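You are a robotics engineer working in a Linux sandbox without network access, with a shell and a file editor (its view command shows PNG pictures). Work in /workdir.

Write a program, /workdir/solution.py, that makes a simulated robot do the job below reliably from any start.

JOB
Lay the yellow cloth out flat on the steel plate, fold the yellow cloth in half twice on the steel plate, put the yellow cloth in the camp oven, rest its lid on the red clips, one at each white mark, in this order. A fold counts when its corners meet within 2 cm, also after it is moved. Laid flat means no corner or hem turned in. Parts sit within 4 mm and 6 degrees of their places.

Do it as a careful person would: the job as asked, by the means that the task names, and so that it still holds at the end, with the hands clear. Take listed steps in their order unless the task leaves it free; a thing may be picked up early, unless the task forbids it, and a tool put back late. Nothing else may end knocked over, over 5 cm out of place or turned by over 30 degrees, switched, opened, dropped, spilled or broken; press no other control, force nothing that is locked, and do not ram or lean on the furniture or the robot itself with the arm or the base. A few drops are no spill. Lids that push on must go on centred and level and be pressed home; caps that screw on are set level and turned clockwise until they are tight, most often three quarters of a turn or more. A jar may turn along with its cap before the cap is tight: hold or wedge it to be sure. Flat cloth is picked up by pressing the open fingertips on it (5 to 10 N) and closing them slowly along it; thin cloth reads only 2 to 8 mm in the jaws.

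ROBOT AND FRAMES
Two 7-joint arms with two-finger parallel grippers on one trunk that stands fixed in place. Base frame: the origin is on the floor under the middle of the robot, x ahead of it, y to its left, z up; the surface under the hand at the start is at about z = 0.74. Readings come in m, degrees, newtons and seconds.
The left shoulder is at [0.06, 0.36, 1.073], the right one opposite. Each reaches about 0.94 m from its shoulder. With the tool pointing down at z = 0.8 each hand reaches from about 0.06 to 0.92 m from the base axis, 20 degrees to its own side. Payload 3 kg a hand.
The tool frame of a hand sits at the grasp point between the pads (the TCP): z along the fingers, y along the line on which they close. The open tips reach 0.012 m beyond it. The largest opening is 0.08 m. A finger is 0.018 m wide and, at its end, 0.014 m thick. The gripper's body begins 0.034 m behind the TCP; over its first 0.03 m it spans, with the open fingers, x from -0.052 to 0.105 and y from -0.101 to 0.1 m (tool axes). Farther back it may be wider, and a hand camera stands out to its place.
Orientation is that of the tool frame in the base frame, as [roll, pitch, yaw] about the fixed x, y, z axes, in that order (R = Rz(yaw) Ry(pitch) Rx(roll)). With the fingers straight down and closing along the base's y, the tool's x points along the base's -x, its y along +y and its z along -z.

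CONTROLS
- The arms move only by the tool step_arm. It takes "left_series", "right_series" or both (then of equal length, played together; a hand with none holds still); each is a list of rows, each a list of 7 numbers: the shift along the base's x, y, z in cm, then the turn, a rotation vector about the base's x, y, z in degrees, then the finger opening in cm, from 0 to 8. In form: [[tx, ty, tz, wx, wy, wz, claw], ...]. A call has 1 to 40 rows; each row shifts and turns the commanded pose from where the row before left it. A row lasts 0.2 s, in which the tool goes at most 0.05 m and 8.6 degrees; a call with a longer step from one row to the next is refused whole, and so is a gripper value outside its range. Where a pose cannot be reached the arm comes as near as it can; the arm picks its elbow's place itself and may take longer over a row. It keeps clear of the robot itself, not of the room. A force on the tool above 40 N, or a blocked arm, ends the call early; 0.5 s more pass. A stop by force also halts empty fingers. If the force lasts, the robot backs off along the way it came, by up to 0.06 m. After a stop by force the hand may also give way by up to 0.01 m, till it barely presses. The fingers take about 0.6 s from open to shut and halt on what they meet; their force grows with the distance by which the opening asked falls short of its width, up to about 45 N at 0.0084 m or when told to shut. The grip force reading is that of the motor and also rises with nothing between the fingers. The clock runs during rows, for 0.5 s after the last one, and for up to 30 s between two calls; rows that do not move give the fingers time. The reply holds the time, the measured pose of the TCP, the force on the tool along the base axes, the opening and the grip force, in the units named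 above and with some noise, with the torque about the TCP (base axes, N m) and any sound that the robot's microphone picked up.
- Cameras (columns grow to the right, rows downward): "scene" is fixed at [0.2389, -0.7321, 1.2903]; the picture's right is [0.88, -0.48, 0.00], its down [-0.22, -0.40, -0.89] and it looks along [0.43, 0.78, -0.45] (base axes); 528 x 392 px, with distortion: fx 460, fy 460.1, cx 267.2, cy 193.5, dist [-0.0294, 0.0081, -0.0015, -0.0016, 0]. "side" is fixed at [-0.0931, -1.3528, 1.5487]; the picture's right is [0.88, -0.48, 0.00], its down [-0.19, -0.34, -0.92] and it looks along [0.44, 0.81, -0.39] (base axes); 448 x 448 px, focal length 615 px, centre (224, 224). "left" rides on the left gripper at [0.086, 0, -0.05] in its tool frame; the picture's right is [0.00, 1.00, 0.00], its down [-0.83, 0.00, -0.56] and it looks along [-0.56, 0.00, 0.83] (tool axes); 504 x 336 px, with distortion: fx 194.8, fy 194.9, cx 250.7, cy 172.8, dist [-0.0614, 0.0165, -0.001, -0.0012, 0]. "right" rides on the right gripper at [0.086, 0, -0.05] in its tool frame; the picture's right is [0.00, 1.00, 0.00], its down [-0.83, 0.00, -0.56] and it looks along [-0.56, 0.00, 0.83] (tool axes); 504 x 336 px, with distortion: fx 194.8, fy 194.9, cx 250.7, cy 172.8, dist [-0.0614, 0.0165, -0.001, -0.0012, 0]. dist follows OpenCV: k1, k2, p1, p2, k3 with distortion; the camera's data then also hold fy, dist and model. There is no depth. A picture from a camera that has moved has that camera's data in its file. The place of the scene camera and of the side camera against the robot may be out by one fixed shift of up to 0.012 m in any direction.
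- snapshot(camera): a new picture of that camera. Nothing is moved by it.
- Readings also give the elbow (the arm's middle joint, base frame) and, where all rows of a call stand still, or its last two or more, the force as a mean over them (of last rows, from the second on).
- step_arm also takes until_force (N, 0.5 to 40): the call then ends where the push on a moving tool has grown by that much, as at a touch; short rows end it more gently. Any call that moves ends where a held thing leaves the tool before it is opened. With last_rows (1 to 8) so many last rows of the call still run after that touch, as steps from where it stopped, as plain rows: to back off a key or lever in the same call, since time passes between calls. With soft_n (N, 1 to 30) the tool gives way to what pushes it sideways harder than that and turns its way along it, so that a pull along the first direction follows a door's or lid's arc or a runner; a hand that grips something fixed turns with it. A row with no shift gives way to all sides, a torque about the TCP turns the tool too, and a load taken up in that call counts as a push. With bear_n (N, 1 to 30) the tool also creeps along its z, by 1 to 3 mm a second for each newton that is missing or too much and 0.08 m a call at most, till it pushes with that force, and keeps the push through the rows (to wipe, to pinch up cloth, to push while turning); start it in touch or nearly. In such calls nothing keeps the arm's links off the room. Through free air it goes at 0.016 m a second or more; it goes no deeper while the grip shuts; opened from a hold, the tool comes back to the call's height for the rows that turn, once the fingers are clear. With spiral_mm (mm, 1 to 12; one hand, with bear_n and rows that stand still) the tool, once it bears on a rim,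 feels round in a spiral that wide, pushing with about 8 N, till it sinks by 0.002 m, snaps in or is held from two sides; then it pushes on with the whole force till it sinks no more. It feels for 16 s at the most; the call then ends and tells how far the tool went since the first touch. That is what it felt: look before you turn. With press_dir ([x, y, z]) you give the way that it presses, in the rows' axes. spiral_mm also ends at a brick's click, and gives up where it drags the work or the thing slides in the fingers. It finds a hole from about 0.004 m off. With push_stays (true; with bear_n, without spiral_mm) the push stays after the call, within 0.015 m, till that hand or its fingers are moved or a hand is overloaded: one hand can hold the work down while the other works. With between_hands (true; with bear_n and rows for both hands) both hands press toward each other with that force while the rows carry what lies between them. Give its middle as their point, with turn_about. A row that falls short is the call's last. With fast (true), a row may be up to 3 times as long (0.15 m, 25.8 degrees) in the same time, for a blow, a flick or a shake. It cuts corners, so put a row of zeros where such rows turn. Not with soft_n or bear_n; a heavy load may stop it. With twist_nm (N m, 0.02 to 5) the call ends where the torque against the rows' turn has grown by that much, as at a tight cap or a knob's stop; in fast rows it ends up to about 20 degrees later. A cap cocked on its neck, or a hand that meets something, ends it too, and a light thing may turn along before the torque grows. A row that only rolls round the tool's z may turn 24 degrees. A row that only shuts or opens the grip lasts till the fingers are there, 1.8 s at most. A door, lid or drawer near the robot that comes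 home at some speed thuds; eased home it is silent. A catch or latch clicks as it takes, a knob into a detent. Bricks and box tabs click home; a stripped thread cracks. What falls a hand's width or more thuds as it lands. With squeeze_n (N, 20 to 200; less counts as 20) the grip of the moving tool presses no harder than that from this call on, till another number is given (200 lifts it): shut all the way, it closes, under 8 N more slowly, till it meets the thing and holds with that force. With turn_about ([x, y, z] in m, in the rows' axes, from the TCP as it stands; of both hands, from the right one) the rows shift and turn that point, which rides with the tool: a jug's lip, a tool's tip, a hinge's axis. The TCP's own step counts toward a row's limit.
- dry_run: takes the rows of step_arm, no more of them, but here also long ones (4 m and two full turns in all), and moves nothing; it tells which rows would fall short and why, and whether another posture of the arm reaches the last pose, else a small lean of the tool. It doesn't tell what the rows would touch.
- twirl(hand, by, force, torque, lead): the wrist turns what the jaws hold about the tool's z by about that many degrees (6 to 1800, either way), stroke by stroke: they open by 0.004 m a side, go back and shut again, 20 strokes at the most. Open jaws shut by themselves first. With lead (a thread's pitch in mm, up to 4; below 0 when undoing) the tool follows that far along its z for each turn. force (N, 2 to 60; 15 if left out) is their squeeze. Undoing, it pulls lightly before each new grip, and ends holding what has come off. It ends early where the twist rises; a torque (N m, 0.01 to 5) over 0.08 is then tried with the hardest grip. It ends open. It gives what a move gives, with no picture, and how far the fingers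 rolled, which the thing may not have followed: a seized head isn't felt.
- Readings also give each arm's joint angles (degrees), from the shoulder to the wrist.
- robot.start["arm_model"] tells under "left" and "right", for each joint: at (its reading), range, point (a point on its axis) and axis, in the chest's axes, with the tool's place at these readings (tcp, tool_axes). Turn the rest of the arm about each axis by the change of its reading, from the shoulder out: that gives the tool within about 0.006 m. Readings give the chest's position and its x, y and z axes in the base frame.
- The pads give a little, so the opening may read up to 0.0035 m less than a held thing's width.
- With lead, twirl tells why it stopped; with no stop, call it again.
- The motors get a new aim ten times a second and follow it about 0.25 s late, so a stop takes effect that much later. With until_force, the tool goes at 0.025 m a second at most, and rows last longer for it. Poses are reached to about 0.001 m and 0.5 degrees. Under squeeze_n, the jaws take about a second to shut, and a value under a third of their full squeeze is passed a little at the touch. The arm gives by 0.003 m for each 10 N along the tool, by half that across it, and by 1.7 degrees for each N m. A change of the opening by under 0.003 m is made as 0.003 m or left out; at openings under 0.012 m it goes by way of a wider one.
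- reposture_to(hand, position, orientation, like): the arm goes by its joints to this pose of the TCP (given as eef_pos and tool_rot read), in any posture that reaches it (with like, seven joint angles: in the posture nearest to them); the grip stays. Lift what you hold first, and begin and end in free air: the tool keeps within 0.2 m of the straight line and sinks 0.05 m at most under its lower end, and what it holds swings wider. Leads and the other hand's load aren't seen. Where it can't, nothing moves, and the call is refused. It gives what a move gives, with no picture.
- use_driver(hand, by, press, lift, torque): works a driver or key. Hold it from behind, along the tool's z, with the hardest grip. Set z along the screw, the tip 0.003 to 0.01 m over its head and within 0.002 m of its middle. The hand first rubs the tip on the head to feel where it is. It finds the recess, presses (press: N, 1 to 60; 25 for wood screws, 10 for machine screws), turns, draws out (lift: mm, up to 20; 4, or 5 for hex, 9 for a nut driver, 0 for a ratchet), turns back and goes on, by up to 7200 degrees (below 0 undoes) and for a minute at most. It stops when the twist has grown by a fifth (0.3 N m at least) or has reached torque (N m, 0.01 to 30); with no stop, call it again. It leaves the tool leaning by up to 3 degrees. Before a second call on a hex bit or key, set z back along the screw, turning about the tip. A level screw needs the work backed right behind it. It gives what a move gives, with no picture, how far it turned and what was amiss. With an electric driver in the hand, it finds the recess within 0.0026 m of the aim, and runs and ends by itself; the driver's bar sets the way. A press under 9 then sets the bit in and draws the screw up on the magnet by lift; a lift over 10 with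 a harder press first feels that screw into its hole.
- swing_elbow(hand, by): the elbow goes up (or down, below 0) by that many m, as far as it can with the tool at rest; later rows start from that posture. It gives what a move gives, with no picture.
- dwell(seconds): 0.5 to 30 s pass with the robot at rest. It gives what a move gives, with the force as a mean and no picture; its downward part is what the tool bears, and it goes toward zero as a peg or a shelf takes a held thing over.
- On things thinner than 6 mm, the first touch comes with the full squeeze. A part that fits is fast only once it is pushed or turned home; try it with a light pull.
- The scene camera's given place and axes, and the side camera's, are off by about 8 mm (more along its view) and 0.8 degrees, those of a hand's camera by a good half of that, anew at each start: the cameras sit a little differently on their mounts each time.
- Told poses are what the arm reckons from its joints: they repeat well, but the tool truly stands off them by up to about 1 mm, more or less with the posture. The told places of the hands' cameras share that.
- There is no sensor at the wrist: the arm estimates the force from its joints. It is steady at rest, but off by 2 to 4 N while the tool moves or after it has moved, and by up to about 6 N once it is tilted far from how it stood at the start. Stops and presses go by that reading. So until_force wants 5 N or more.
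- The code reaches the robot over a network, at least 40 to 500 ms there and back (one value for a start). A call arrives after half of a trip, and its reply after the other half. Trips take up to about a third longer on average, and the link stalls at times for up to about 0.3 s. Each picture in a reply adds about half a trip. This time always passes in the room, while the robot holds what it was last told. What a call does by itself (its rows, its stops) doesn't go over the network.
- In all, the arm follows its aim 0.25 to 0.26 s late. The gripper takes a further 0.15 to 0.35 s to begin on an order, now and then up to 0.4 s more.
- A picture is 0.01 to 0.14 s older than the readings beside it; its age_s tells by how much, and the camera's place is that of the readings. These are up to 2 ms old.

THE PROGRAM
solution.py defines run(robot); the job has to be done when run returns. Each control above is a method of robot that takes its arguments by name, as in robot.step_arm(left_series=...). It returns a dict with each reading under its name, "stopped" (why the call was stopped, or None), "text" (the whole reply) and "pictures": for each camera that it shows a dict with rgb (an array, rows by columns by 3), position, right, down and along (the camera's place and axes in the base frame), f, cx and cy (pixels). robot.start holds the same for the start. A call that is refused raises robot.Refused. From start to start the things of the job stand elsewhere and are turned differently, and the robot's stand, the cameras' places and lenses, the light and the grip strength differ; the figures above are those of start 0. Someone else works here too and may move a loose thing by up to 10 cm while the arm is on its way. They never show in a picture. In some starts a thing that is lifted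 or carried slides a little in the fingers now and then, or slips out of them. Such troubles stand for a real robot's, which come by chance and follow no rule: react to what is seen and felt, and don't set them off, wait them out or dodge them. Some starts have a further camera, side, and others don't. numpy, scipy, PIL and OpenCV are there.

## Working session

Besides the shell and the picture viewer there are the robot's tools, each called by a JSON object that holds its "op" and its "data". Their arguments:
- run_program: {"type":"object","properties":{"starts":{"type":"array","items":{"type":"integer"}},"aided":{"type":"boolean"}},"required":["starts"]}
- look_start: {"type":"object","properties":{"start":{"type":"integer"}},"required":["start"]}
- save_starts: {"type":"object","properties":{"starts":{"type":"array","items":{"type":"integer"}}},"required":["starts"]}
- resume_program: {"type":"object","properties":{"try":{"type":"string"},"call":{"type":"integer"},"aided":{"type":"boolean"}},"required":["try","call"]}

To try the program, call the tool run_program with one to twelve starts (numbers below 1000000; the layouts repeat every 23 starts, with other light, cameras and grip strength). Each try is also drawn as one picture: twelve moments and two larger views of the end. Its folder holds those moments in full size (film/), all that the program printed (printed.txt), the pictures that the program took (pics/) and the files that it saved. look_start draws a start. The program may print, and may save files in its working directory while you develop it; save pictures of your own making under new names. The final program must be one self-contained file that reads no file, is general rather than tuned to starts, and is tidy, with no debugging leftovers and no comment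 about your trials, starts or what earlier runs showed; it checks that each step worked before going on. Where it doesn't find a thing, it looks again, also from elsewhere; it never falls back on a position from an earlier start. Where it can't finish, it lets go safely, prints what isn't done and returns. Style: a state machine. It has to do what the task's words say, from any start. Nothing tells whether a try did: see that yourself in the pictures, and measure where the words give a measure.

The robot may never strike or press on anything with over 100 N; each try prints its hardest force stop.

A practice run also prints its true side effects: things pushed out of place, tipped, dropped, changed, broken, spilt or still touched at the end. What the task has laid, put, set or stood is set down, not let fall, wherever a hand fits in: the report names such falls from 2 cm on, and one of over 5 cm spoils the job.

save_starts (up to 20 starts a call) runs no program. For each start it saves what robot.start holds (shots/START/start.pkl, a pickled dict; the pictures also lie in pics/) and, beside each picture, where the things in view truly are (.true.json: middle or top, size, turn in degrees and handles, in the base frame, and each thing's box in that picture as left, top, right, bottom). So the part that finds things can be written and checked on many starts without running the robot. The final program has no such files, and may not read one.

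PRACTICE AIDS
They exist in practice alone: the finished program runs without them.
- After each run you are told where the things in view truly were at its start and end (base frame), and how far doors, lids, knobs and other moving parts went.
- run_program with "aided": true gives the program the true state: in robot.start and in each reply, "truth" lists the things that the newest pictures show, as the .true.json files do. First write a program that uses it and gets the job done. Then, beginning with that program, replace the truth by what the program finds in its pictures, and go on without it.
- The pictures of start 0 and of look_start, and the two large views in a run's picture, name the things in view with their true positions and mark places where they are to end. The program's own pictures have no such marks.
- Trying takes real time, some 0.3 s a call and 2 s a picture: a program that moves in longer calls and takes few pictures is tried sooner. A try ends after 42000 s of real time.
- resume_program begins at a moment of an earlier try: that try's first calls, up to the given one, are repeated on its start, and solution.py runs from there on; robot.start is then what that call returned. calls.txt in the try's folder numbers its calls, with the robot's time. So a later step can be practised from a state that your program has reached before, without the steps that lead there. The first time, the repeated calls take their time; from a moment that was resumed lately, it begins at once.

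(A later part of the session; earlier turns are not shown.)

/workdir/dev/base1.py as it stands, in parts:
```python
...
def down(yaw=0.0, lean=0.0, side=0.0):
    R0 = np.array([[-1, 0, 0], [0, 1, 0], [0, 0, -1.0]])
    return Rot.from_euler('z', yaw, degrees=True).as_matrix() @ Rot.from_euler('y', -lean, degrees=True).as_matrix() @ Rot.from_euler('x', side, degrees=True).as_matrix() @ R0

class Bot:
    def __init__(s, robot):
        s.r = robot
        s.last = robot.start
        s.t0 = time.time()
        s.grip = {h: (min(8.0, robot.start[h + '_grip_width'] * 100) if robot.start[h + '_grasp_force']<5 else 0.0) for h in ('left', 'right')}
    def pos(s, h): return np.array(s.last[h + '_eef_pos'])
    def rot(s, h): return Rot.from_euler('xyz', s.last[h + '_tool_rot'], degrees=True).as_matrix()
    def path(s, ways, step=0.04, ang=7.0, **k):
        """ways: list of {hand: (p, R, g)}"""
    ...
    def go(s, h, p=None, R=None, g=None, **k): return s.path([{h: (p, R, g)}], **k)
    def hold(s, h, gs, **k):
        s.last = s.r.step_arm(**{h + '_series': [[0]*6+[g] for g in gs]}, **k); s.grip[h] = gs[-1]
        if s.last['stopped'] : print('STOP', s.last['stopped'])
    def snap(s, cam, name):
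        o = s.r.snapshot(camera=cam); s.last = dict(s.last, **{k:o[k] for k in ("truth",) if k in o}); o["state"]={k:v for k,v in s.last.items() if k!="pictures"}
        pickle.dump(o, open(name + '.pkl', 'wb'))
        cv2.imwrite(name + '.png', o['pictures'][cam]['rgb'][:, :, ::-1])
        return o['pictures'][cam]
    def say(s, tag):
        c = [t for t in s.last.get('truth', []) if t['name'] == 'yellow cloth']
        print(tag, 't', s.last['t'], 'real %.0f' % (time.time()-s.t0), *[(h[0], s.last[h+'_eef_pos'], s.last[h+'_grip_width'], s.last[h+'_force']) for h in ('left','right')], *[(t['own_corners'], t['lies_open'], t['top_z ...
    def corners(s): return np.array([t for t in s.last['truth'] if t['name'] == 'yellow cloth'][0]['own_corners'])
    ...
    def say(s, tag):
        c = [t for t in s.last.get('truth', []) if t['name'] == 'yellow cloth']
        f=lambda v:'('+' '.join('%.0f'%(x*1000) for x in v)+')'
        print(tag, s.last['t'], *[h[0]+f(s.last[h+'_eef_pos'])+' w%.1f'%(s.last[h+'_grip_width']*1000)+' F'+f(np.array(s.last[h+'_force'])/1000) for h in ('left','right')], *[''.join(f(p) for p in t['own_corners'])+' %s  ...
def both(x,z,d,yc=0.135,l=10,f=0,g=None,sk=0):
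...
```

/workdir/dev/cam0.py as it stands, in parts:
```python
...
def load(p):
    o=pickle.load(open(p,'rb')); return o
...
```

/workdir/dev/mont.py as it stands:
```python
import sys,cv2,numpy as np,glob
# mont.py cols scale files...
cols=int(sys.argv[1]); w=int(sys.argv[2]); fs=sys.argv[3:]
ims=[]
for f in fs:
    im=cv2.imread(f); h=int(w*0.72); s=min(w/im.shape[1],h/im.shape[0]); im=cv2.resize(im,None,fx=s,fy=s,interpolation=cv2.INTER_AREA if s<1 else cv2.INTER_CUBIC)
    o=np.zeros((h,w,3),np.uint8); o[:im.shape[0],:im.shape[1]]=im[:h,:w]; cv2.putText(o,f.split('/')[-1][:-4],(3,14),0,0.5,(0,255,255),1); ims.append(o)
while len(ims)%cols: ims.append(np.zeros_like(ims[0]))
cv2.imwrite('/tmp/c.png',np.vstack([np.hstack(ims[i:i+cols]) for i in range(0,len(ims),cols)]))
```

{"op": "run_program", "data": {"starts": [0], "aided": true}}

```text
start 0: the program ran to its end; ended at 29 s after 21 calls; force stops 0; side effects: none; picture: runs/016_start0/film.png
truly, at the start (base frame, m): yellow cloth middle [0.676, 0.537, 0.759], its own corners [[0.672, 0.545, 0.741], [0.682, 0.451, 0.746], [0.697, 0.455, 0.763], [0.602, 0.611, 0.741]], 29% lying open; steel plate top [0.765, 0.085, 0.74], turned -90.0 degrees; oven top [0.825, -0.208, 0.766], turned -99.0 degrees; camp oven middle [0.825, -0.208, 0.786], turned -99.0 degrees; rim clip middle [0.591, -0.112, 0.76], turned -87.0 degrees; rim clip middle [0.594, -0.166, 0.76], turned -87.0 degrees; rim clip middle [0.597, -0.22, 0.76], turned -87.0 degrees; rim clip middle [0.6, -0.274, 0.76], turned -87.0 degrees; rim clip middle [0.603, -0.328, 0.76], turned -87.0 degrees; camp oven lid middle [0.945, 0.444, 0.766], turned -88.0 degrees; clip board middle [0.597, -0.22, 0.752], turned -87.0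 degrees
truly, at the end (base frame, m): yellow cloth middle [0.676, 0.537, 0.759], its own corners [[0.672, 0.545, 0.741], [0.682, 0.451, 0.746], [0.697, 0.455, 0.763], [0.602, 0.611, 0.741]], 29% lying open; steel plate top [0.765, 0.085, 0.74], turned -90.0 degrees; oven top [0.826, -0.208, 0.766], turned -99.0 degrees; camp oven middle [0.826, -0.208, 0.786], turned -99.0 degrees; rim clip middle [0.591, -0.112, 0.76], turned -87.0 degrees; rim clip middle [0.594, -0.166, 0.76], turned -87.0 degrees; rim clip middle [0.597, -0.22, 0.76], turned -87.0 degrees; rim clip middle [0.6, -0.274, 0.76], turned -87.0 degrees; rim clip middle [0.603, -0.328, 0.76], turned -87.0 degrees; camp oven lid middle [0.945, 0.444, 0.766], turned -88.0 degrees; care kit board middle [0.965, -0.355, 0.594], turned -90.0 degrees; clip board middle [0.597, -0.22, 0.752], turned -87.0 degrees; camp oven leaflet middle [1.131, 0.02, 0.873], turned -90.0 degrees
[65.2, 30.9, -52.7, 146.9, -21.8, -27.8, -134.7]
['right hand out of reach, approached as far as the arm can: row 4 (row 4: joint 6 at its end (1 is at the shoulder); short by 0.011 m and 0.0 degrees)']
['right hand out of reach, approached as far as the arm can: row 13 (row 13: joint 6 at its end (1 is at the shoulder); short by 0.004 m and 0.0 degrees)']
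touch 12.8 l(556 397 1013) w80.2 F(1 0 0) r(588 -220 807) w32.3 F(1 0 -3) (672 545 741)(682 451 746)(697 455 763)(602 611 741) 0.29 0.793
[ 0.58603026 -0.2205749   0.77511179]
shut 15.1 l(556 397 1013) w80.2 F(0 0 0) r(588 -219 808) w0.0 F(1 0 -3) (672 545 741)(682 451 746)(697 455 763)(602 611 741) 0.29 0.793
up 15.9 l(556 397 1013) w80.2 F(0 0 0) r(588 -219 812) w0.0 F(1 -0 -4) (672 545 741)(682 451 746)(697 455 763)(602 611 741) 0.29 0.793
up 16.7 l(556 397 1013) w80.2 F(1 0 0) r(588 -219 814) w0.0 F(1 0 -3) (672 545 741)(682 451 746)(697 455 763)(602 611 741) 0.29 0.793
up 17.5 l(556 397 1013) w80.2 F(1 0 0) r(588 -220 817) w0.0 F(1 -1 -3) (672 545 741)(682 451 746)(697 455 763)(602 611 741) 0.29 0.793
up 18.8 l(556 397 1013) w80.2 F(1 0 0) r(588 -219 847) w0.0 F(1 -2 -2) (672 545 741)(682 451 746)(697 455 763)(602 611 741) 0.29 0.793
[]
over 22.1 l(556 397 1013) w80.2 F(0 0 0) r(929 -261 865) w0.0 F(0 -0 -1) (672 545 741)(682 451 746)(697 455 763)(602 611 741) 0.29 0.793
[27.0, 71.8, -34.1, 55.6, 5.3, 27.5, -133.8] [ 0.92926131 -0.26112379  0.86411179]
[]
STOP stopped in row 9 (right hand): the force on the tool changed by as much as was asked; the commanded pose now lies on the row's line, as far along as the tool got
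touch 25.1 l(556 397 1013) w80.2 F(1 0 0) r(929 -261 842) w0.0 F(3 -1 -3) (672 545 741)(682 451 746)(697 455 763)(602 611 741) 0.29 0.793
[ 0.92926131 -0.26112379  0.84211179]
[]
```

```bash
cd /workdir/runs/016*; python3 ../../dev/mont.py 4 490 a?.png
```

```text
(no output)
```

View /tmp/c.png

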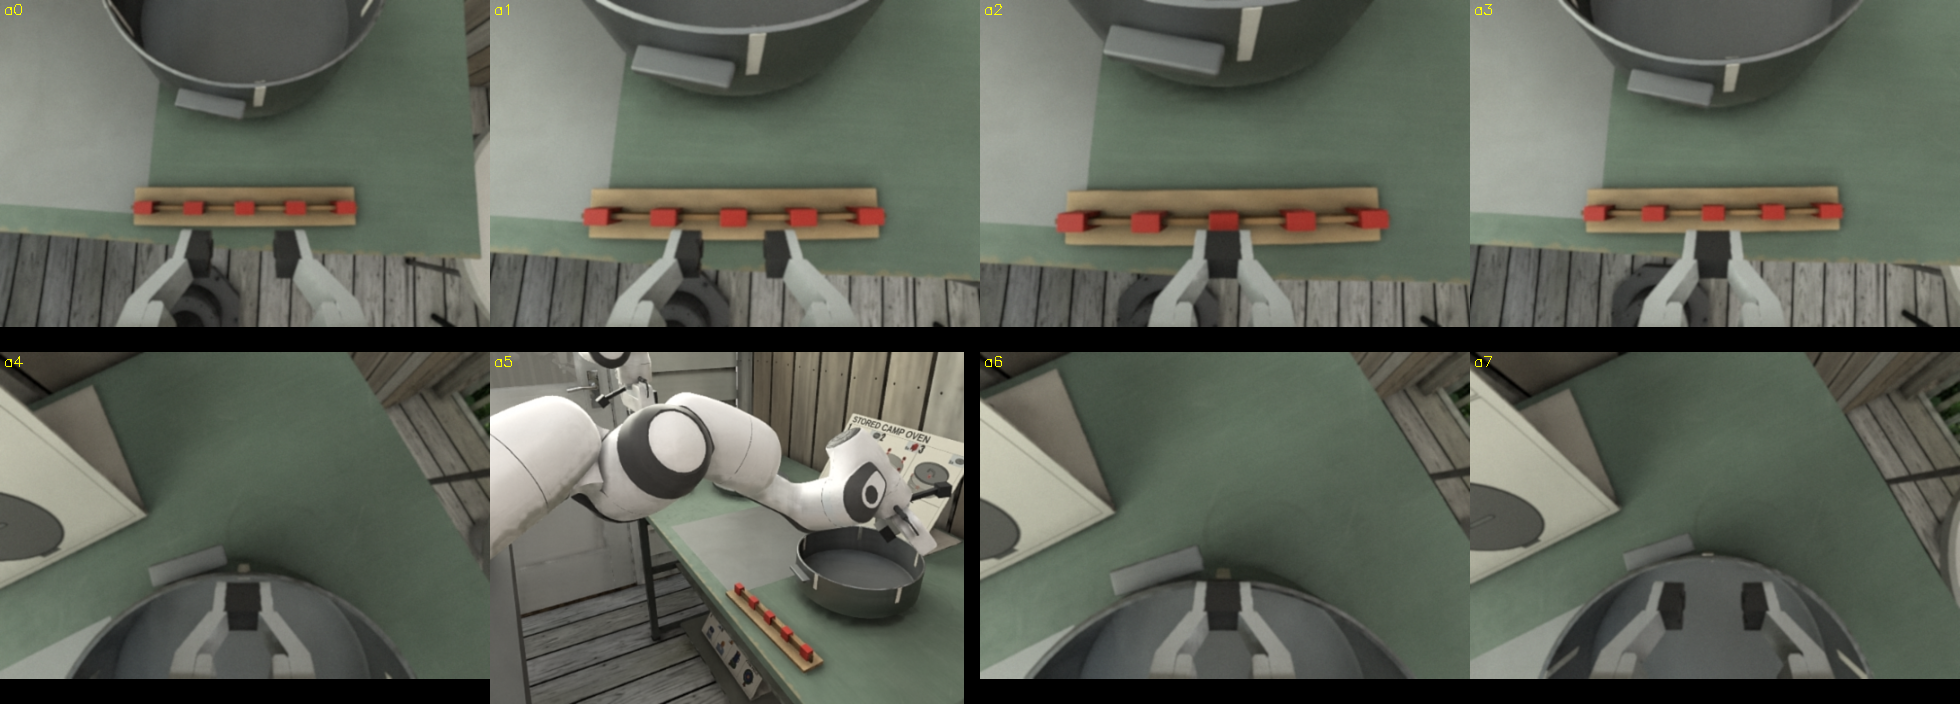

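```bash
cd /workdir/dev; cat > exp5.py <<'E'
def run(robot):
    b = Bot(robot)
    th=30; h='right'
    def tool(az): return down(az+180,-th)
    def tcp(c,az,ztop,up=0):
        R=tool(az); u=np.array([np.cos(np.radians(az)),np.sin(np.radians(az)),0])
        return np.array([c[0],c[1],ztop+up])-0.0025*u-(0.012+0.0012)*R[:,2]
    def T(n): return [(t['centre'],t['yaw'],t['tilt']) for t in b.last['truth'] if t['name']==n and t['centre'][2]>0.77]
    b.path([{h:([0.66,-0.22,0.92],down(90),3)},{h:([0.697,-0.208,0.88],)},{h:([0.697,-0.208,0.815],)}]); b.hold(h,[0,0,0]); b.say('wall')
    for i in range(4):
        b.go(h,b.pos(h)+[-0.009,0,0],step=0.003); b.say('drag')
    b.hold(h,[3,3,3]); b.say('open'); b.go(h,b.pos(h)+[0,0,0.1]); b.snap(h,'o'); print(T('camp oven')); oc,oy,_=T('camp oven')[0]
    b.path([{h:([0.6,-0.22,0.93],down(170))},{h:(tcp((0.597,-0.22),3,0.765,0.10),tool(3),3.2)}]); print(b.last['right_joint angles'])
    b.go(h,tcp((0.597,-0.22),3,0.765,0.02),step=0.02); b.snap(h,'a1')
    b.go(h,tcp((0.597,-0.22),3,0.765,-0.004),step=0.002,until_force=5); b.say('touch'); print(tcp((0.597,-0.22),3,0.765),b.last['right_joint angles'])
    b.go(h,b.pos(h)+[0,0,0.001])
    b.hold(h,[0,0,0]); b.say('shut'); b.snap(h,'a2')
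    for i in range(3):
        b.go(h,b.pos(h)+[0,0,0.003]); b.say('up')
    b.go(h,b.pos(h)+[0,0,0.03],step=0.01); b.snap(h,'a3'); b.say('up')
    print(T('rim clip'))
    az=-18+oy+90; m=np.array(oc[:2])+0.128*np.array([np.cos(np.radians(az)),np.sin(np.radians(az))])
    b.path([{h:([0.6,-0.22,0.92],)},{h:(tcp(m,az,0.832,0.07),tool(az))},{h:(tcp(m,az,0.832,0.022),)}]); b.say('over'); print(b.last['right_joint angles'], tcp(m,az,0.832,0.022))
    b.snap(h,'a4'); b.snap('scene','a5')
    print(T('rim clip'),m,az)
    b.go(h,tcp(m,az,0.832,-0.004),step=0.003,until_force=5); b.say('touch'); print(tcp(m,az,0.832))
    b.snap(h,'a6')
    b.hold(h,[3,3,3]); b.go(h,b.pos(h)+[-0.01,0,0.04],step=0.01); b.snap(h,'a7')
    print(T('rim clip'))
E
sed -i "s/for h in ('left','right')\], \*\[''.join/for h in s.show], *[''.join/; s/for t in c\])$/for t in c if len(s.show)>1 or s.cl])/; s/^class Bot:/class Bot:\n    show=('left','right'); cl=False/" base1.py; sed -i "s/th=30; h='right'/th=30; h='right'; b.show=(h,)/" exp5.py
cat base1.py exp5.py > ../solution.py
```

```text
(no output)
```

{"op": "run_program", "data": {"starts": [0], "aided": true}}

```text
start 0: the program ran to its end; ended at 39 s after 29 calls; force stops 0; side effects: none; picture: runs/017_start0/film.png
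truly, at the start (base frame, m): yellow cloth middle [0.676, 0.537, 0.759], its own corners [[0.672, 0.545, 0.741], [0.682, 0.451, 0.746], [0.697, 0.455, 0.763], [0.602, 0.611, 0.741]], 29% lying open; steel plate top [0.765, 0.085, 0.74], turned -90.0 degrees; oven top [0.825, -0.208, 0.766], turned -99.0 degrees; camp oven middle [0.825, -0.208, 0.786], turned -99.0 degrees; rim clip middle [0.591, -0.112, 0.76], turned -87.0 degrees; rim clip middle [0.594, -0.166, 0.76], turned -87.0 degrees; rim clip middle [0.597, -0.22, 0.76], turned -87.0 degrees; rim clip middle [0.6, -0.274, 0.76], turned -87.0 degrees; rim clip middle [0.603, -0.328, 0.76], turned -87.0 degrees; camp oven lid middle [0.945, 0.444, 0.766], turned -88.0 degrees; clip board middle [0.597, -0.22, 0.752], turned -87.0 degrees
truly, at the end (base frame, m): yellow cloth middle [0.676, 0.537, 0.759], its own corners [[0.672, 0.545, 0.741], [0.682, 0.451, 0.746], [0.697, 0.455, 0.763], [0.602, 0.611, 0.741]], 29% lying open; steel plate top [0.765, 0.085, 0.74], turned -90.0 degrees; oven top [0.799, -0.205, 0.766], turned -98.0 degrees; camp oven middle [0.799, -0.205, 0.786], turned -98.0 degrees; rim clip middle [0.591, -0.112, 0.76], turned -87.0 degrees; rim clip middle [0.594, -0.166, 0.76], turned -87.0 degrees; rim clip middle [0.914, -0.261, 0.827], turned -115.0 degrees; rim clip middle [0.6, -0.274, 0.76], turned -87.0 degrees; rim clip middle [0.603, -0.328, 0.76], turned -87.0 degrees; camp oven lid middle [0.945, 0.444, 0.766], turned -88.0 degrees; care kit board middle [0.965, -0.355, 0.594], turned -90.0 degrees; clip board middle [0.597, -0.22, 0.752], turned -87.0 degrees; camp oven leaflet middle [1.131, 0.02, 0.873], turned -90.0 degrees
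wall 5.5 r(699 -207 826) w4.9 F(-7 -0 19)
drag 6.8 r(694 -207 822) w5.3 F(9 1 7)
drag 8.2 r(684 -207 821) w5.7 F(10 1 7)
drag 9.6 r(675 -207 821) w5.3 F(10 2 6)
drag 10.9 r(666 -207 821) w5.3 F(9 2 8)
open 13.8 r(670 -207 828) w29.3 F(2 0 2)
[([0.799, -0.205, 0.786], -98.0, 0)]
[22.8, 18.2, -17.1, 132.7, -87.4, -2.8, -87.1]
STOP stopped in row 12 (right hand): the force on the tool changed by as much as was asked; the commanded pose now lies on the row's line, as far along as the tool got
touch 23.9 r(588 -221 775) w32.7 F(1 -1 -1)
[ 0.58791247 -0.22047626  0.77643154] [6.4, 33.2, 2.5, 120.3, -130.1, 5.2, -45.8]
shut 26.2 r(588 -221 776) w18.2 F(1 -1 -2)
up 27.1 r(588 -221 779) w18.2 F(1 -1 -2)
up 27.8 r(588 -221 782) w18.2 F(0 -1 -2)
up 28.6 r(588 -221 785) w18.2 F(0 -0 -2)
up 29.9 r(588 -221 815) w18.2 F(-0 1 -4)
[([0.598, -0.221, 0.799], -86.0, 1)]
over 33.4 r(906 -257 866) w18.2 F(1 1 -3)
[7.8, 62.1, 1.5, 59.0, -30.2, 36.9, -125.2] [ 0.90586661 -0.25712233  0.86543154]
[([0.914, -0.261, 0.849], -115.0, 1)] [ 0.91404564 -0.26111151] -26.0
STOP stopped in row 6 (right hand): the force on the tool changed by as much as was asked; the commanded pose now lies on the row's line, as far along as the tool got
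touch 35.3 r(906 -257 855) w18.2 F(2 -0 -1)
[ 0.90586661 -0.25712233  0.84343154]
[([0.914, -0.261, 0.827], -115.0, 2)]
```

```bash
cd /workdir/runs/017*; python3 ../../dev/mont.py 4 490 o.png a?.png
```

```text
(no output)
```

View /tmp/c.png

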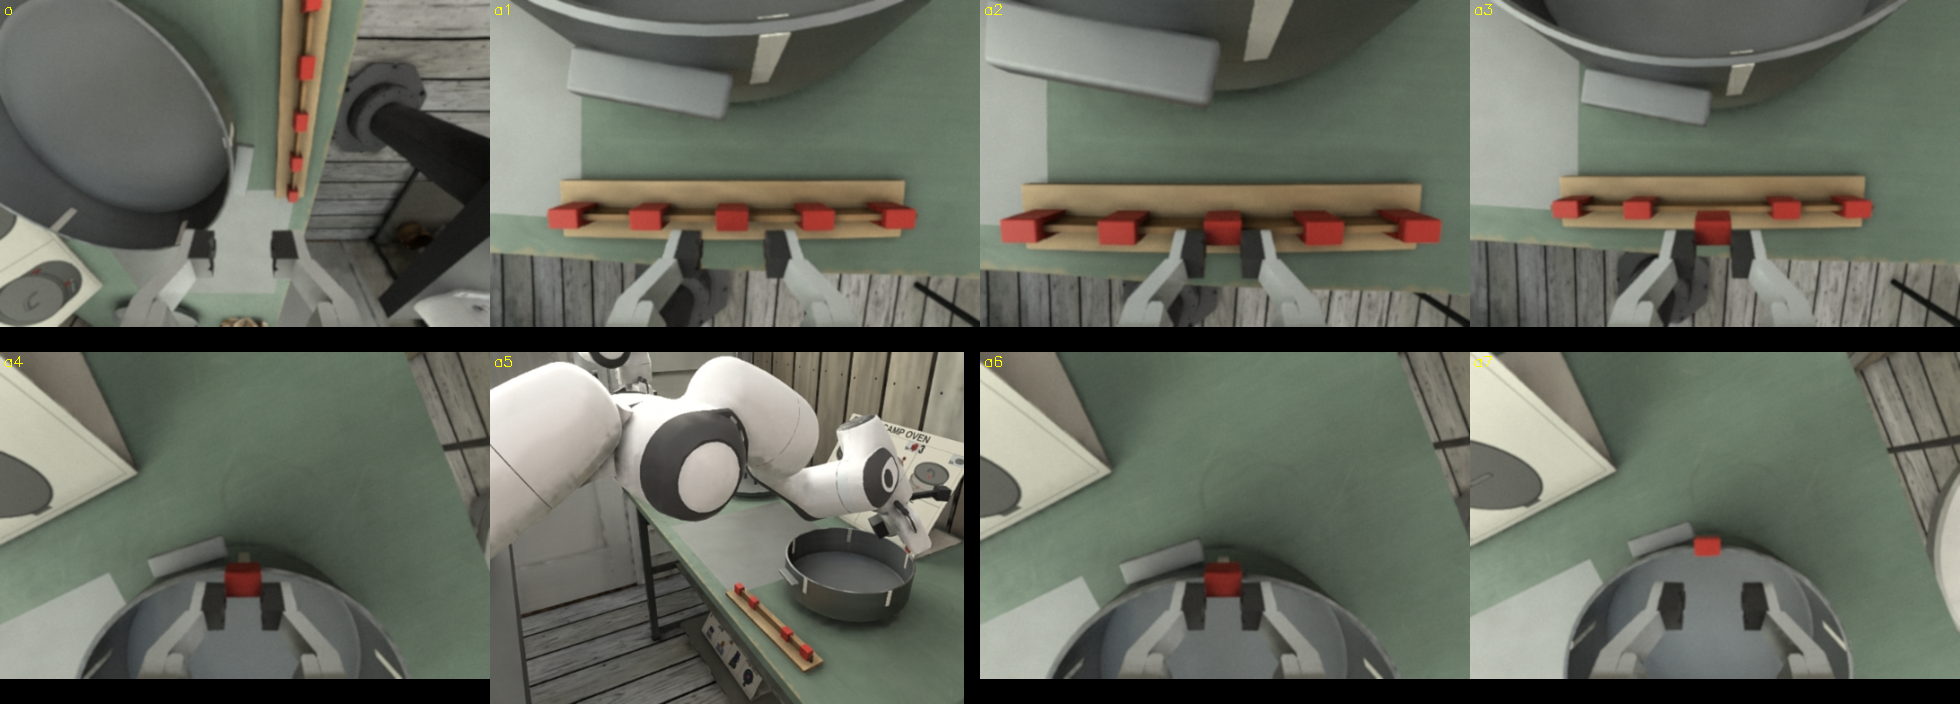

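```bash
cd /workdir; ls; ls dev runs; cat dev/base1.py; cat dev/cam0.py; cat dev/top.py; cat dev/mont.py
```

```text
dev
pics
runs
shots
solution.py
start0
dev:
base0.py
base1.py
cam0.py
exp1.py
exp2.py
exp3.py
exp4.py
exp5.py
mont.py
top.py

runs:
003_start0
004_start0
005_start0
006_start0
007_start0
008_start0
009_start0
010_start0
011_start0
012_start0
013_start0
014_start0
015_start0
016_start0
017_start0
import numpy as np, cv2, pickle, time
from scipy.spatial.transform import Rotation as Rot
Z=0.74
def down(yaw=0.0, lean=0.0, side=0.0):
    R0 = np.array([[-1, 0, 0], [0, 1, 0], [0, 0, -1.0]])
    return Rot.from_euler('z', yaw, degrees=True).as_matrix() @ Rot.from_euler('y', -lean, degrees=True).as_matrix() @ Rot.from_euler('x', side, degrees=True).as_matrix() @ R0

class Bot:
    show=('left','right'); cl=False
    def __init__(s, robot):
        s.r = robot
        s.last = robot.start
        s.t0 = time.time()
        s.grip = {h: (min(8.0, robot.start[h + '_grip_width'] * 100) if robot.start[h + '_grasp_force']<5 else 0.0) for h in ('left', 'right')}
    def pos(s, h): return np.array(s.last[h + '_eef_pos'])
    def rot(s, h): return Rot.from_euler('xyz', s.last[h + '_tool_rot'], degrees=True).as_matrix()
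    def path(s, ways, step=0.04, ang=7.0, **k):
        """ways: list of {hand: (p, R, g)}"""
        hands = sorted({h for w in ways for h in w})
        cur = {h: (s.pos(h), s.rot(h)) for h in hands}
        rows = {h: [] for h in hands}
        for w in ways:
            d = {}
            for h in hands:
                p, R, g = (tuple(w.get(h, ())) + (None,)*3)[:3]
                p = cur[h][0] if p is None else np.array(p, float); R = cur[h][1] if R is None else R
                d[h] = (p - cur[h][0], Rot.from_matrix(R @ cur[h][1].T).as_rotvec(degrees=True), g); cur[h] = (p, R)
            n = max(1, max(int(np.ceil(max(np.linalg.norm(a) / step, np.linalg.norm(b) / ang))) for a, b, g in d.values()))
            for h, (a, b, g) in d.items():
                g0 = s.grip[h]
                if g is not None: s.grip[h] = g
                rows[h] += [list(a * 100 / n) + list(b / n) + [g0 + (s.grip[h]-g0)*(i+1)/n] for i in range(n)]
        for i in range(0, len(rows[hands[0]]), 40):
            s.last = s.r.step_arm(**{h + '_series': rows[h][i:i+40] for h in hands}, **k)
            if s.last['stopped'] : print('STOP', s.last['stopped']); break
            if 'out of reach' in s.last['text']: print([l for l in s.last['text'].split('\n') if 'reach' in l])
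        return s.last
    def go(s, h, p=None, R=None, g=None, **k): return s.path([{h: (p, R, g)}], **k)
    def hold(s, h, gs, **k):
        s.last = s.r.step_arm(**{h + '_series': [[0]*6+[g] for g in gs]}, **k); s.grip[h] = gs[-1]
        if s.last['stopped'] : print('STOP', s.last['stopped'])
    def snap(s, cam, name):
        o = s.r.snapshot(camera=cam); s.last = dict(s.last, **{k:o[k] for k in ("truth",) if k in o}); o["state"]={k:v for k,v in s.last.items() if k!="pictures"}
        pickle.dump(o, open(name + '.pkl', 'wb'))
        cv2.imwrite(name + '.png', o['pictures'][cam]['rgb'][:, :, ::-1])
        return o['pictures'][cam]
    def say(s, tag):
        c = [t for t in s.last.get('truth', []) if t['name'] == 'yellow cloth']
        print(tag, 't', s.last['t'], 'real %.0f' % (time.time()-s.t0), *[(h[0], s.last[h+'_eef_pos'], s.last[h+'_grip_width'], s.last[h+'_force']) for h in ('left','right')], *[(t['own_corners'], t['lies_open'], t['top_z']) for t in c if len(s.show)>1 or s.cl])
    def corners(s): return np.array([t for t in s.last['truth'] if t['name'] == 'yellow cloth'][0]['own_corners'])
    def pinch(s, h, xy, R, g=4.0, f=7):
        s.path([{h: ([xy[0], xy[1], Z+0.06], R, g)}])
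        s.go(h, [xy[0], xy[1], Z+0.015], step=0.02)
        s.hold(h, [g]*5, bear_n=f); s.say('pressed')
        s.hold(h, list(np.linspace(g, 0, 9)[1:])+[0,0,0], bear_n=f); s.say('shut')
    def hold2(s, gs, d=(0,0,0), spread=0, **k):
        s.last = s.r.step_arm(left_series=[[d[0],d[1]+spread,d[2],0,0,0,g] for g in gs], right_series=[[d[0],d[1]-spread,d[2],0,0,0,g] for g in gs], **k); s.grip['left']=s.grip['right']=gs[-1]
        if s.last['stopped'] : print('STOP', s.last['stopped'])
    def top(s,name):
        s.path([{'left':(s.pos('left')+[0,0,0.07],),'right':(s.pos('right')+[0,0,0.07],)},{'left':([0.70,0.22,0.97],down(0,-25),8),'right':([0.55,-0.2,0.97],down(0,0),8)},{'left':([0.70,0.13,0.97],)}])
        s.snap('left',name); s.say(name)
    def say(s, tag):
        c = [t for t in s.last.get('truth', []) if t['name'] == 'yellow cloth']
        f=lambda v:'('+' '.join('%.0f'%(x*1000) for x in v)+')'
        print(tag, s.last['t'], *[h[0]+f(s.last[h+'_eef_pos'])+' w%.1f'%(s.last[h+'_grip_width']*1000)+' F'+f(np.array(s.last[h+'_force'])/1000) for h in s.show], *[''.join(f(p) for p in t['own_corners'])+' %s %s'%(t['lies_open'], t['top_z']) for t in c if len(s.show)>1 or s.cl])
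def both(x,z,d,yc=0.135,l=10,f=0,g=None,sk=0):
    F=Rot.from_euler('y',-f,degrees=True).as_matrix()
    return {'left':([x+sk,yc+d/2,z],F@down(-90,l),g),'right':([x-sk,yc-d/2,z],F@down(90,l),g)}
import numpy as np, cv2, pickle, json, glob
def load(p):
    o=pickle.load(open(p,'rb')); return o
def K(c): return np.array([[c['f'],0,c['cx']],[0,c.get('fy',c['f']),c['cy']],[0,0,1.]])
def dist(c): return np.array(c.get('dist',np.zeros(5)),float)
def Rc(c): return np.array([c['right'],c['down'],c['along']],float).T
def proj(c,P):
    P=np.atleast_2d(P); q=(P-c['position'])@Rc(c)
    return cv2.projectPoints(q.astype(float),np.zeros(3),np.zeros(3),K(c),dist(c))[0][:,0]
def rays(c,uv):
    uv=np.atleast_2d(np.array(uv,float)); n=cv2.undistortPoints(uv[:,None],K(c),dist(c))[:,0]
    return np.c_[n,np.ones(len(n))]@Rc(c).T
def back(c,uv,z):
    d=rays(c,uv); return c['position']+d*((z-c['position'][2])/d[:,2])[:,None]
def ortho(c,x0,x1,y0,y1,z,res=0.001):
    xs=np.arange(x1,x0,-res); ys=np.arange(y1,y0,-res)
    X,Y=np.meshgrid(xs,ys,indexing='ij')
    P=np.c_[X.ravel(),Y.ravel(),np.full(X.size,z)]
    q=(P-c['position'])@Rc(c); x=q[:,0]/q[:,2]; y=q[:,1]/q[:,2]; r2=x*x+y*y; k=dist(c); k_=K(c)
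    f=1+k[0]*r2+k[1]*r2*r2
    u=k_[0,0]*(x*f+2*k[2]*x*y+k[3]*(r2+2*x*x))+k_[0,2]; v=k_[1,1]*(y*f+k[2]*(r2+2*y*y)+2*k[3]*x*y)+k_[1,2]
    u[q[:,2]<0.01]=-9
    return cv2.remap(c['rgb'],u.reshape(X.shape).astype('f4'),v.reshape(X.shape).astype('f4'),cv2.INTER_CUBIC)
import sys; sys.path.insert(0,'/workdir/dev')
from cam0 import *
ims=[]
for f in sys.argv[1:]:
    o=load(f); c=list(o['pictures'].values())[0]
    im=ortho(c,0.52,0.98,-0.12,0.38,0.742,0.001)[:,:,::-1].copy()
    for x in np.arange(0.55,0.98,0.05): cv2.putText(im,'%.2f'%x,(0,int((0.98-x)*1000)),0,0.35,(255,255,255)); cv2.line(im,(0,int((0.98-x)*1000)),(40,int((0.98-x)*1000)),(255,255,255))
    for y in np.arange(-0.1,0.38,0.05): cv2.putText(im,'%.2f'%y,(int((0.38-y)*1000),455),0,0.35,(255,255,255)); cv2.line(im,(int((0.38-y)*1000),440),(int((0.38-y)*1000),460),(255,255,255))
    for t in o.get('truth',[]):
        if t['name']=='yellow cloth':
            for i,p in enumerate(t['own_corners']): q=(int((0.38-p[1])*1000),int((0.98-p[0])*1000)); cv2.circle(im,q,3,(255,0,0),-1); cv2.putText(im,str(i),q,0,0.5,(255,0,0))
            cv2.putText(im,str(t['lies_open']),(200,14),0,0.5,(0,255,255))
    cv2.putText(im,f.split('/')[-1][:-4],(50,14),0,0.5,(0,255,255))
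    ims.append(im)
n=min(4,len(ims))
while len(ims)%n: ims.append(ims[0]*0)
cv2.imwrite('/tmp/c.png',np.vstack([np.hstack(ims[i:i+n]) for i in range(0,len(ims),n)]))
import sys,cv2,numpy as np,glob
# mont.py cols scale files...
cols=int(sys.argv[1]); w=int(sys.argv[2]); fs=sys.argv[3:]
ims=[]
for f in fs:
    im=cv2.imread(f); h=int(w*0.72); s=min(w/im.shape[1],h/im.shape[0]); im=cv2.resize(im,None,fx=s,fy=s,interpolation=cv2.INTER_AREA if s<1 else cv2.INTER_CUBIC)
    o=np.zeros((h,w,3),np.uint8); o[:im.shape[0],:im.shape[1]]=im[:h,:w]; cv2.putText(o,f.split('/')[-1][:-4],(3,14),0,0.5,(0,255,255),1); ims.append(o)
while len(ims)%cols: ims.append(np.zeros_like(ims[0]))
cv2.imwrite('/tmp/c.png',np.vstack([np.hstack(ims[i:i+cols]) for i in range(0,len(ims),cols)]))
```

View /workdir/start0/pics/000_scene.png

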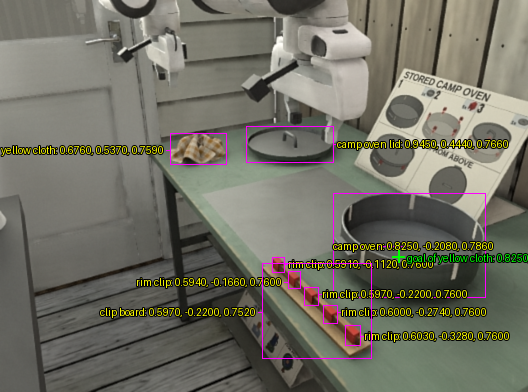

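View /workdir/start0/pics/000_left.png

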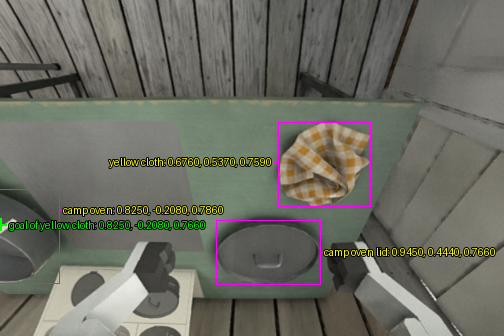

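View /workdir/start0/pics/000_right.png

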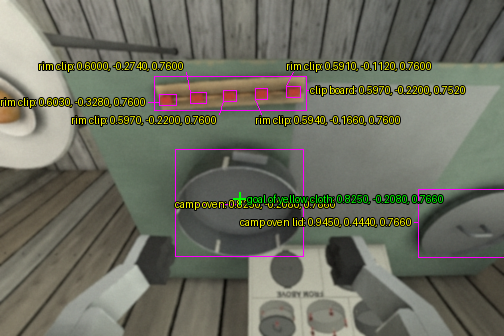

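```bash
cd /workdir; for r in 007 008 009 010 011 012 013 014 015; do echo $r: $(ls runs/${r}_start0 | tr '\n' ' '); done; cat dev/exp3.py; echo ------; cat dev/exp4.py; python -c "
import pickle
o=pickle.load(open('shots/0/start.pkl','rb'))
print(o.keys())
import json
for t in json.load(open('shots/0/pics/000_left.true.json')): print(t)
"
```

```text
007: a3.pkl a3.png a4.pkl a4.png a5.pkl a5.png a6.pkl a6.png a7.pkl a7.png a8.pkl a8.png calls.txt film film.png p0.pkl p0.png pics printed.txt q0.pkl q0.png r0.pkl r0.png solution.py
008: calls.txt film film.png h0.pkl h0.png h1.pkl h1.png h2.pkl h2.png h3.pkl h3.png l0.pkl l0.png l1.pkl l1.png l2.pkl l2.png pics printed.txt solution.py
009: calls.txt film film.png l0.pkl l0.png l1.pkl l1.png l2.pkl l2.png m0.pkl m0.png m1.pkl m1.png m2.pkl m2.png pics printed.txt solution.py
010: calls.txt film film.png pics printed.txt solution.py top.pkl top.png
011: a0.pkl a0.png a1.pkl a1.png a2.pkl a2.png b0.pkl b0.png calls.txt film film.png pics printed.txt solution.py
012: calls.txt film film.png pics printed.txt solution.py top.pkl top.png
013: a0.pkl a0.png a1.pkl a1.png a2.pkl a2.png a3.pkl a3.png calls.txt film film.png pics printed.txt solution.py top.pkl top.png
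014: a0.pkl a0.png a1.pkl a1.png a2.pkl a2.png a3.pkl a3.png calls.txt film film.png pics printed.txt solution.py top.pkl top.png
015: a0.pkl a0.png a1.pkl a1.png a2.pkl a2.png a3.pkl a3.png a4.pkl a4.png calls.txt film film.png pics printed.txt solution.py top.pkl top.png
def run(robot):
    b = Bot(robot)
    b.go('right',[0.55,-0.25,1.0],down(0,0))
    b.go('left',[0.57,0.17,1.05],down(-90))
    b.path([{'left':([0.57,0.17,0.99],)},{'left':([0.64,0.17,0.9],)},{'left':([0.77,0.17,0.79],)},{'left':([0.825,0.17,0.77],)}],step=0.03)
    b.go('left',g=5); b.go('left',[0.82,0.17,0.85]); b.go('left',[0.70,0.13,0.97],down(0,-25),8)
    b.snap('left','top'); b.say('laid')
    for name,RL,RR in [('camout',down(-90),down(90)),('camout15',down(-90,15),down(90,15)),('camout30',down(-90,30),down(90,30)),('fwd',down(0),down(0)),('45',down(-45),down(45))]:
        for d in (0.24,0.2,0.17,0.14,0.11):
            L=[list((np.array([0.66,0.1+d/2,0.76])-b.pos('left'))*100)+list(Rot.from_matrix(RL@b.rot('left').T).as_rotvec(degrees=True))+[5]]
            R=[list((np.array([0.66,0.1-d/2,0.76])-b.pos('right'))*100)+list(Rot.from_matrix(RR@b.rot('right').T).as_rotvec(degrees=True))+[5]]
            o=robot.dry_run(left_series=L,right_series=R); print(name,d,o['text'][:170].replace('\n',' '))
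------
def run(robot):
    b = Bot(robot)
    d=0.21
    b.path([both(0.606,0.9,d+0.05,0.146,g=4),both(0.606,0.80,d,0.146,sk=0.0035),both(0.606,0.757,d,0.146,sk=0.0035)])
    b.hold2([4]*4,bear_n=7); b.say('press')
    b.hold2([3.5,3,2.5,2,1.5,1,0.5,0,0],bear_n=7); b.say('shut')
    b.snap('left','a0'); b.snap('right','a1')
    if min(b.last['left_grip_width'],b.last['right_grip_width'])<0.001: return
    b.path([both(0.62,0.83,d,0.14),both(0.72,1.02,d,0.135,10,10),both(0.82,1.02,d,0.135,15,35)],step=0.04)
    b.say('hang'); b.snap('scene','a2')
    b.path([both(0.82,0.98,d,0.135,15,35),both(0.75,0.92,d,0.135,10,25),both(0.65,0.82,d,0.135,10,10),both(0.595,0.785,d)],step=0.04); b.say('dragged')
    b.path([both(0.612,0.757,d)],step=0.015); b.say('down'); b.snap('left','a3')
    b.hold2([0]*3,bear_n=3); b.hold2([0.5,1,1.5,2,2.5,3,3.5,4],bear_n=3); b.say('open'); b.snap('left','a4')
    b.top('top')
dict_keys(['stopped', 'text', 't', 'left_eef_pos', 'left_tool_rot', 'left_force', 'left_moment', 'left_grip_width', 'left_grasp_force', 'left_joint angles', 'left_elbow', 'right_eef_pos', 'right_tool_rot', 'right_force', 'right_moment', 'right_grip_width', 'right_grasp_force', 'right_joint angles', 'right_elbow', 'chest position', 'chest axes', 'pictures', 'arm_model'])
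time_s
things
```

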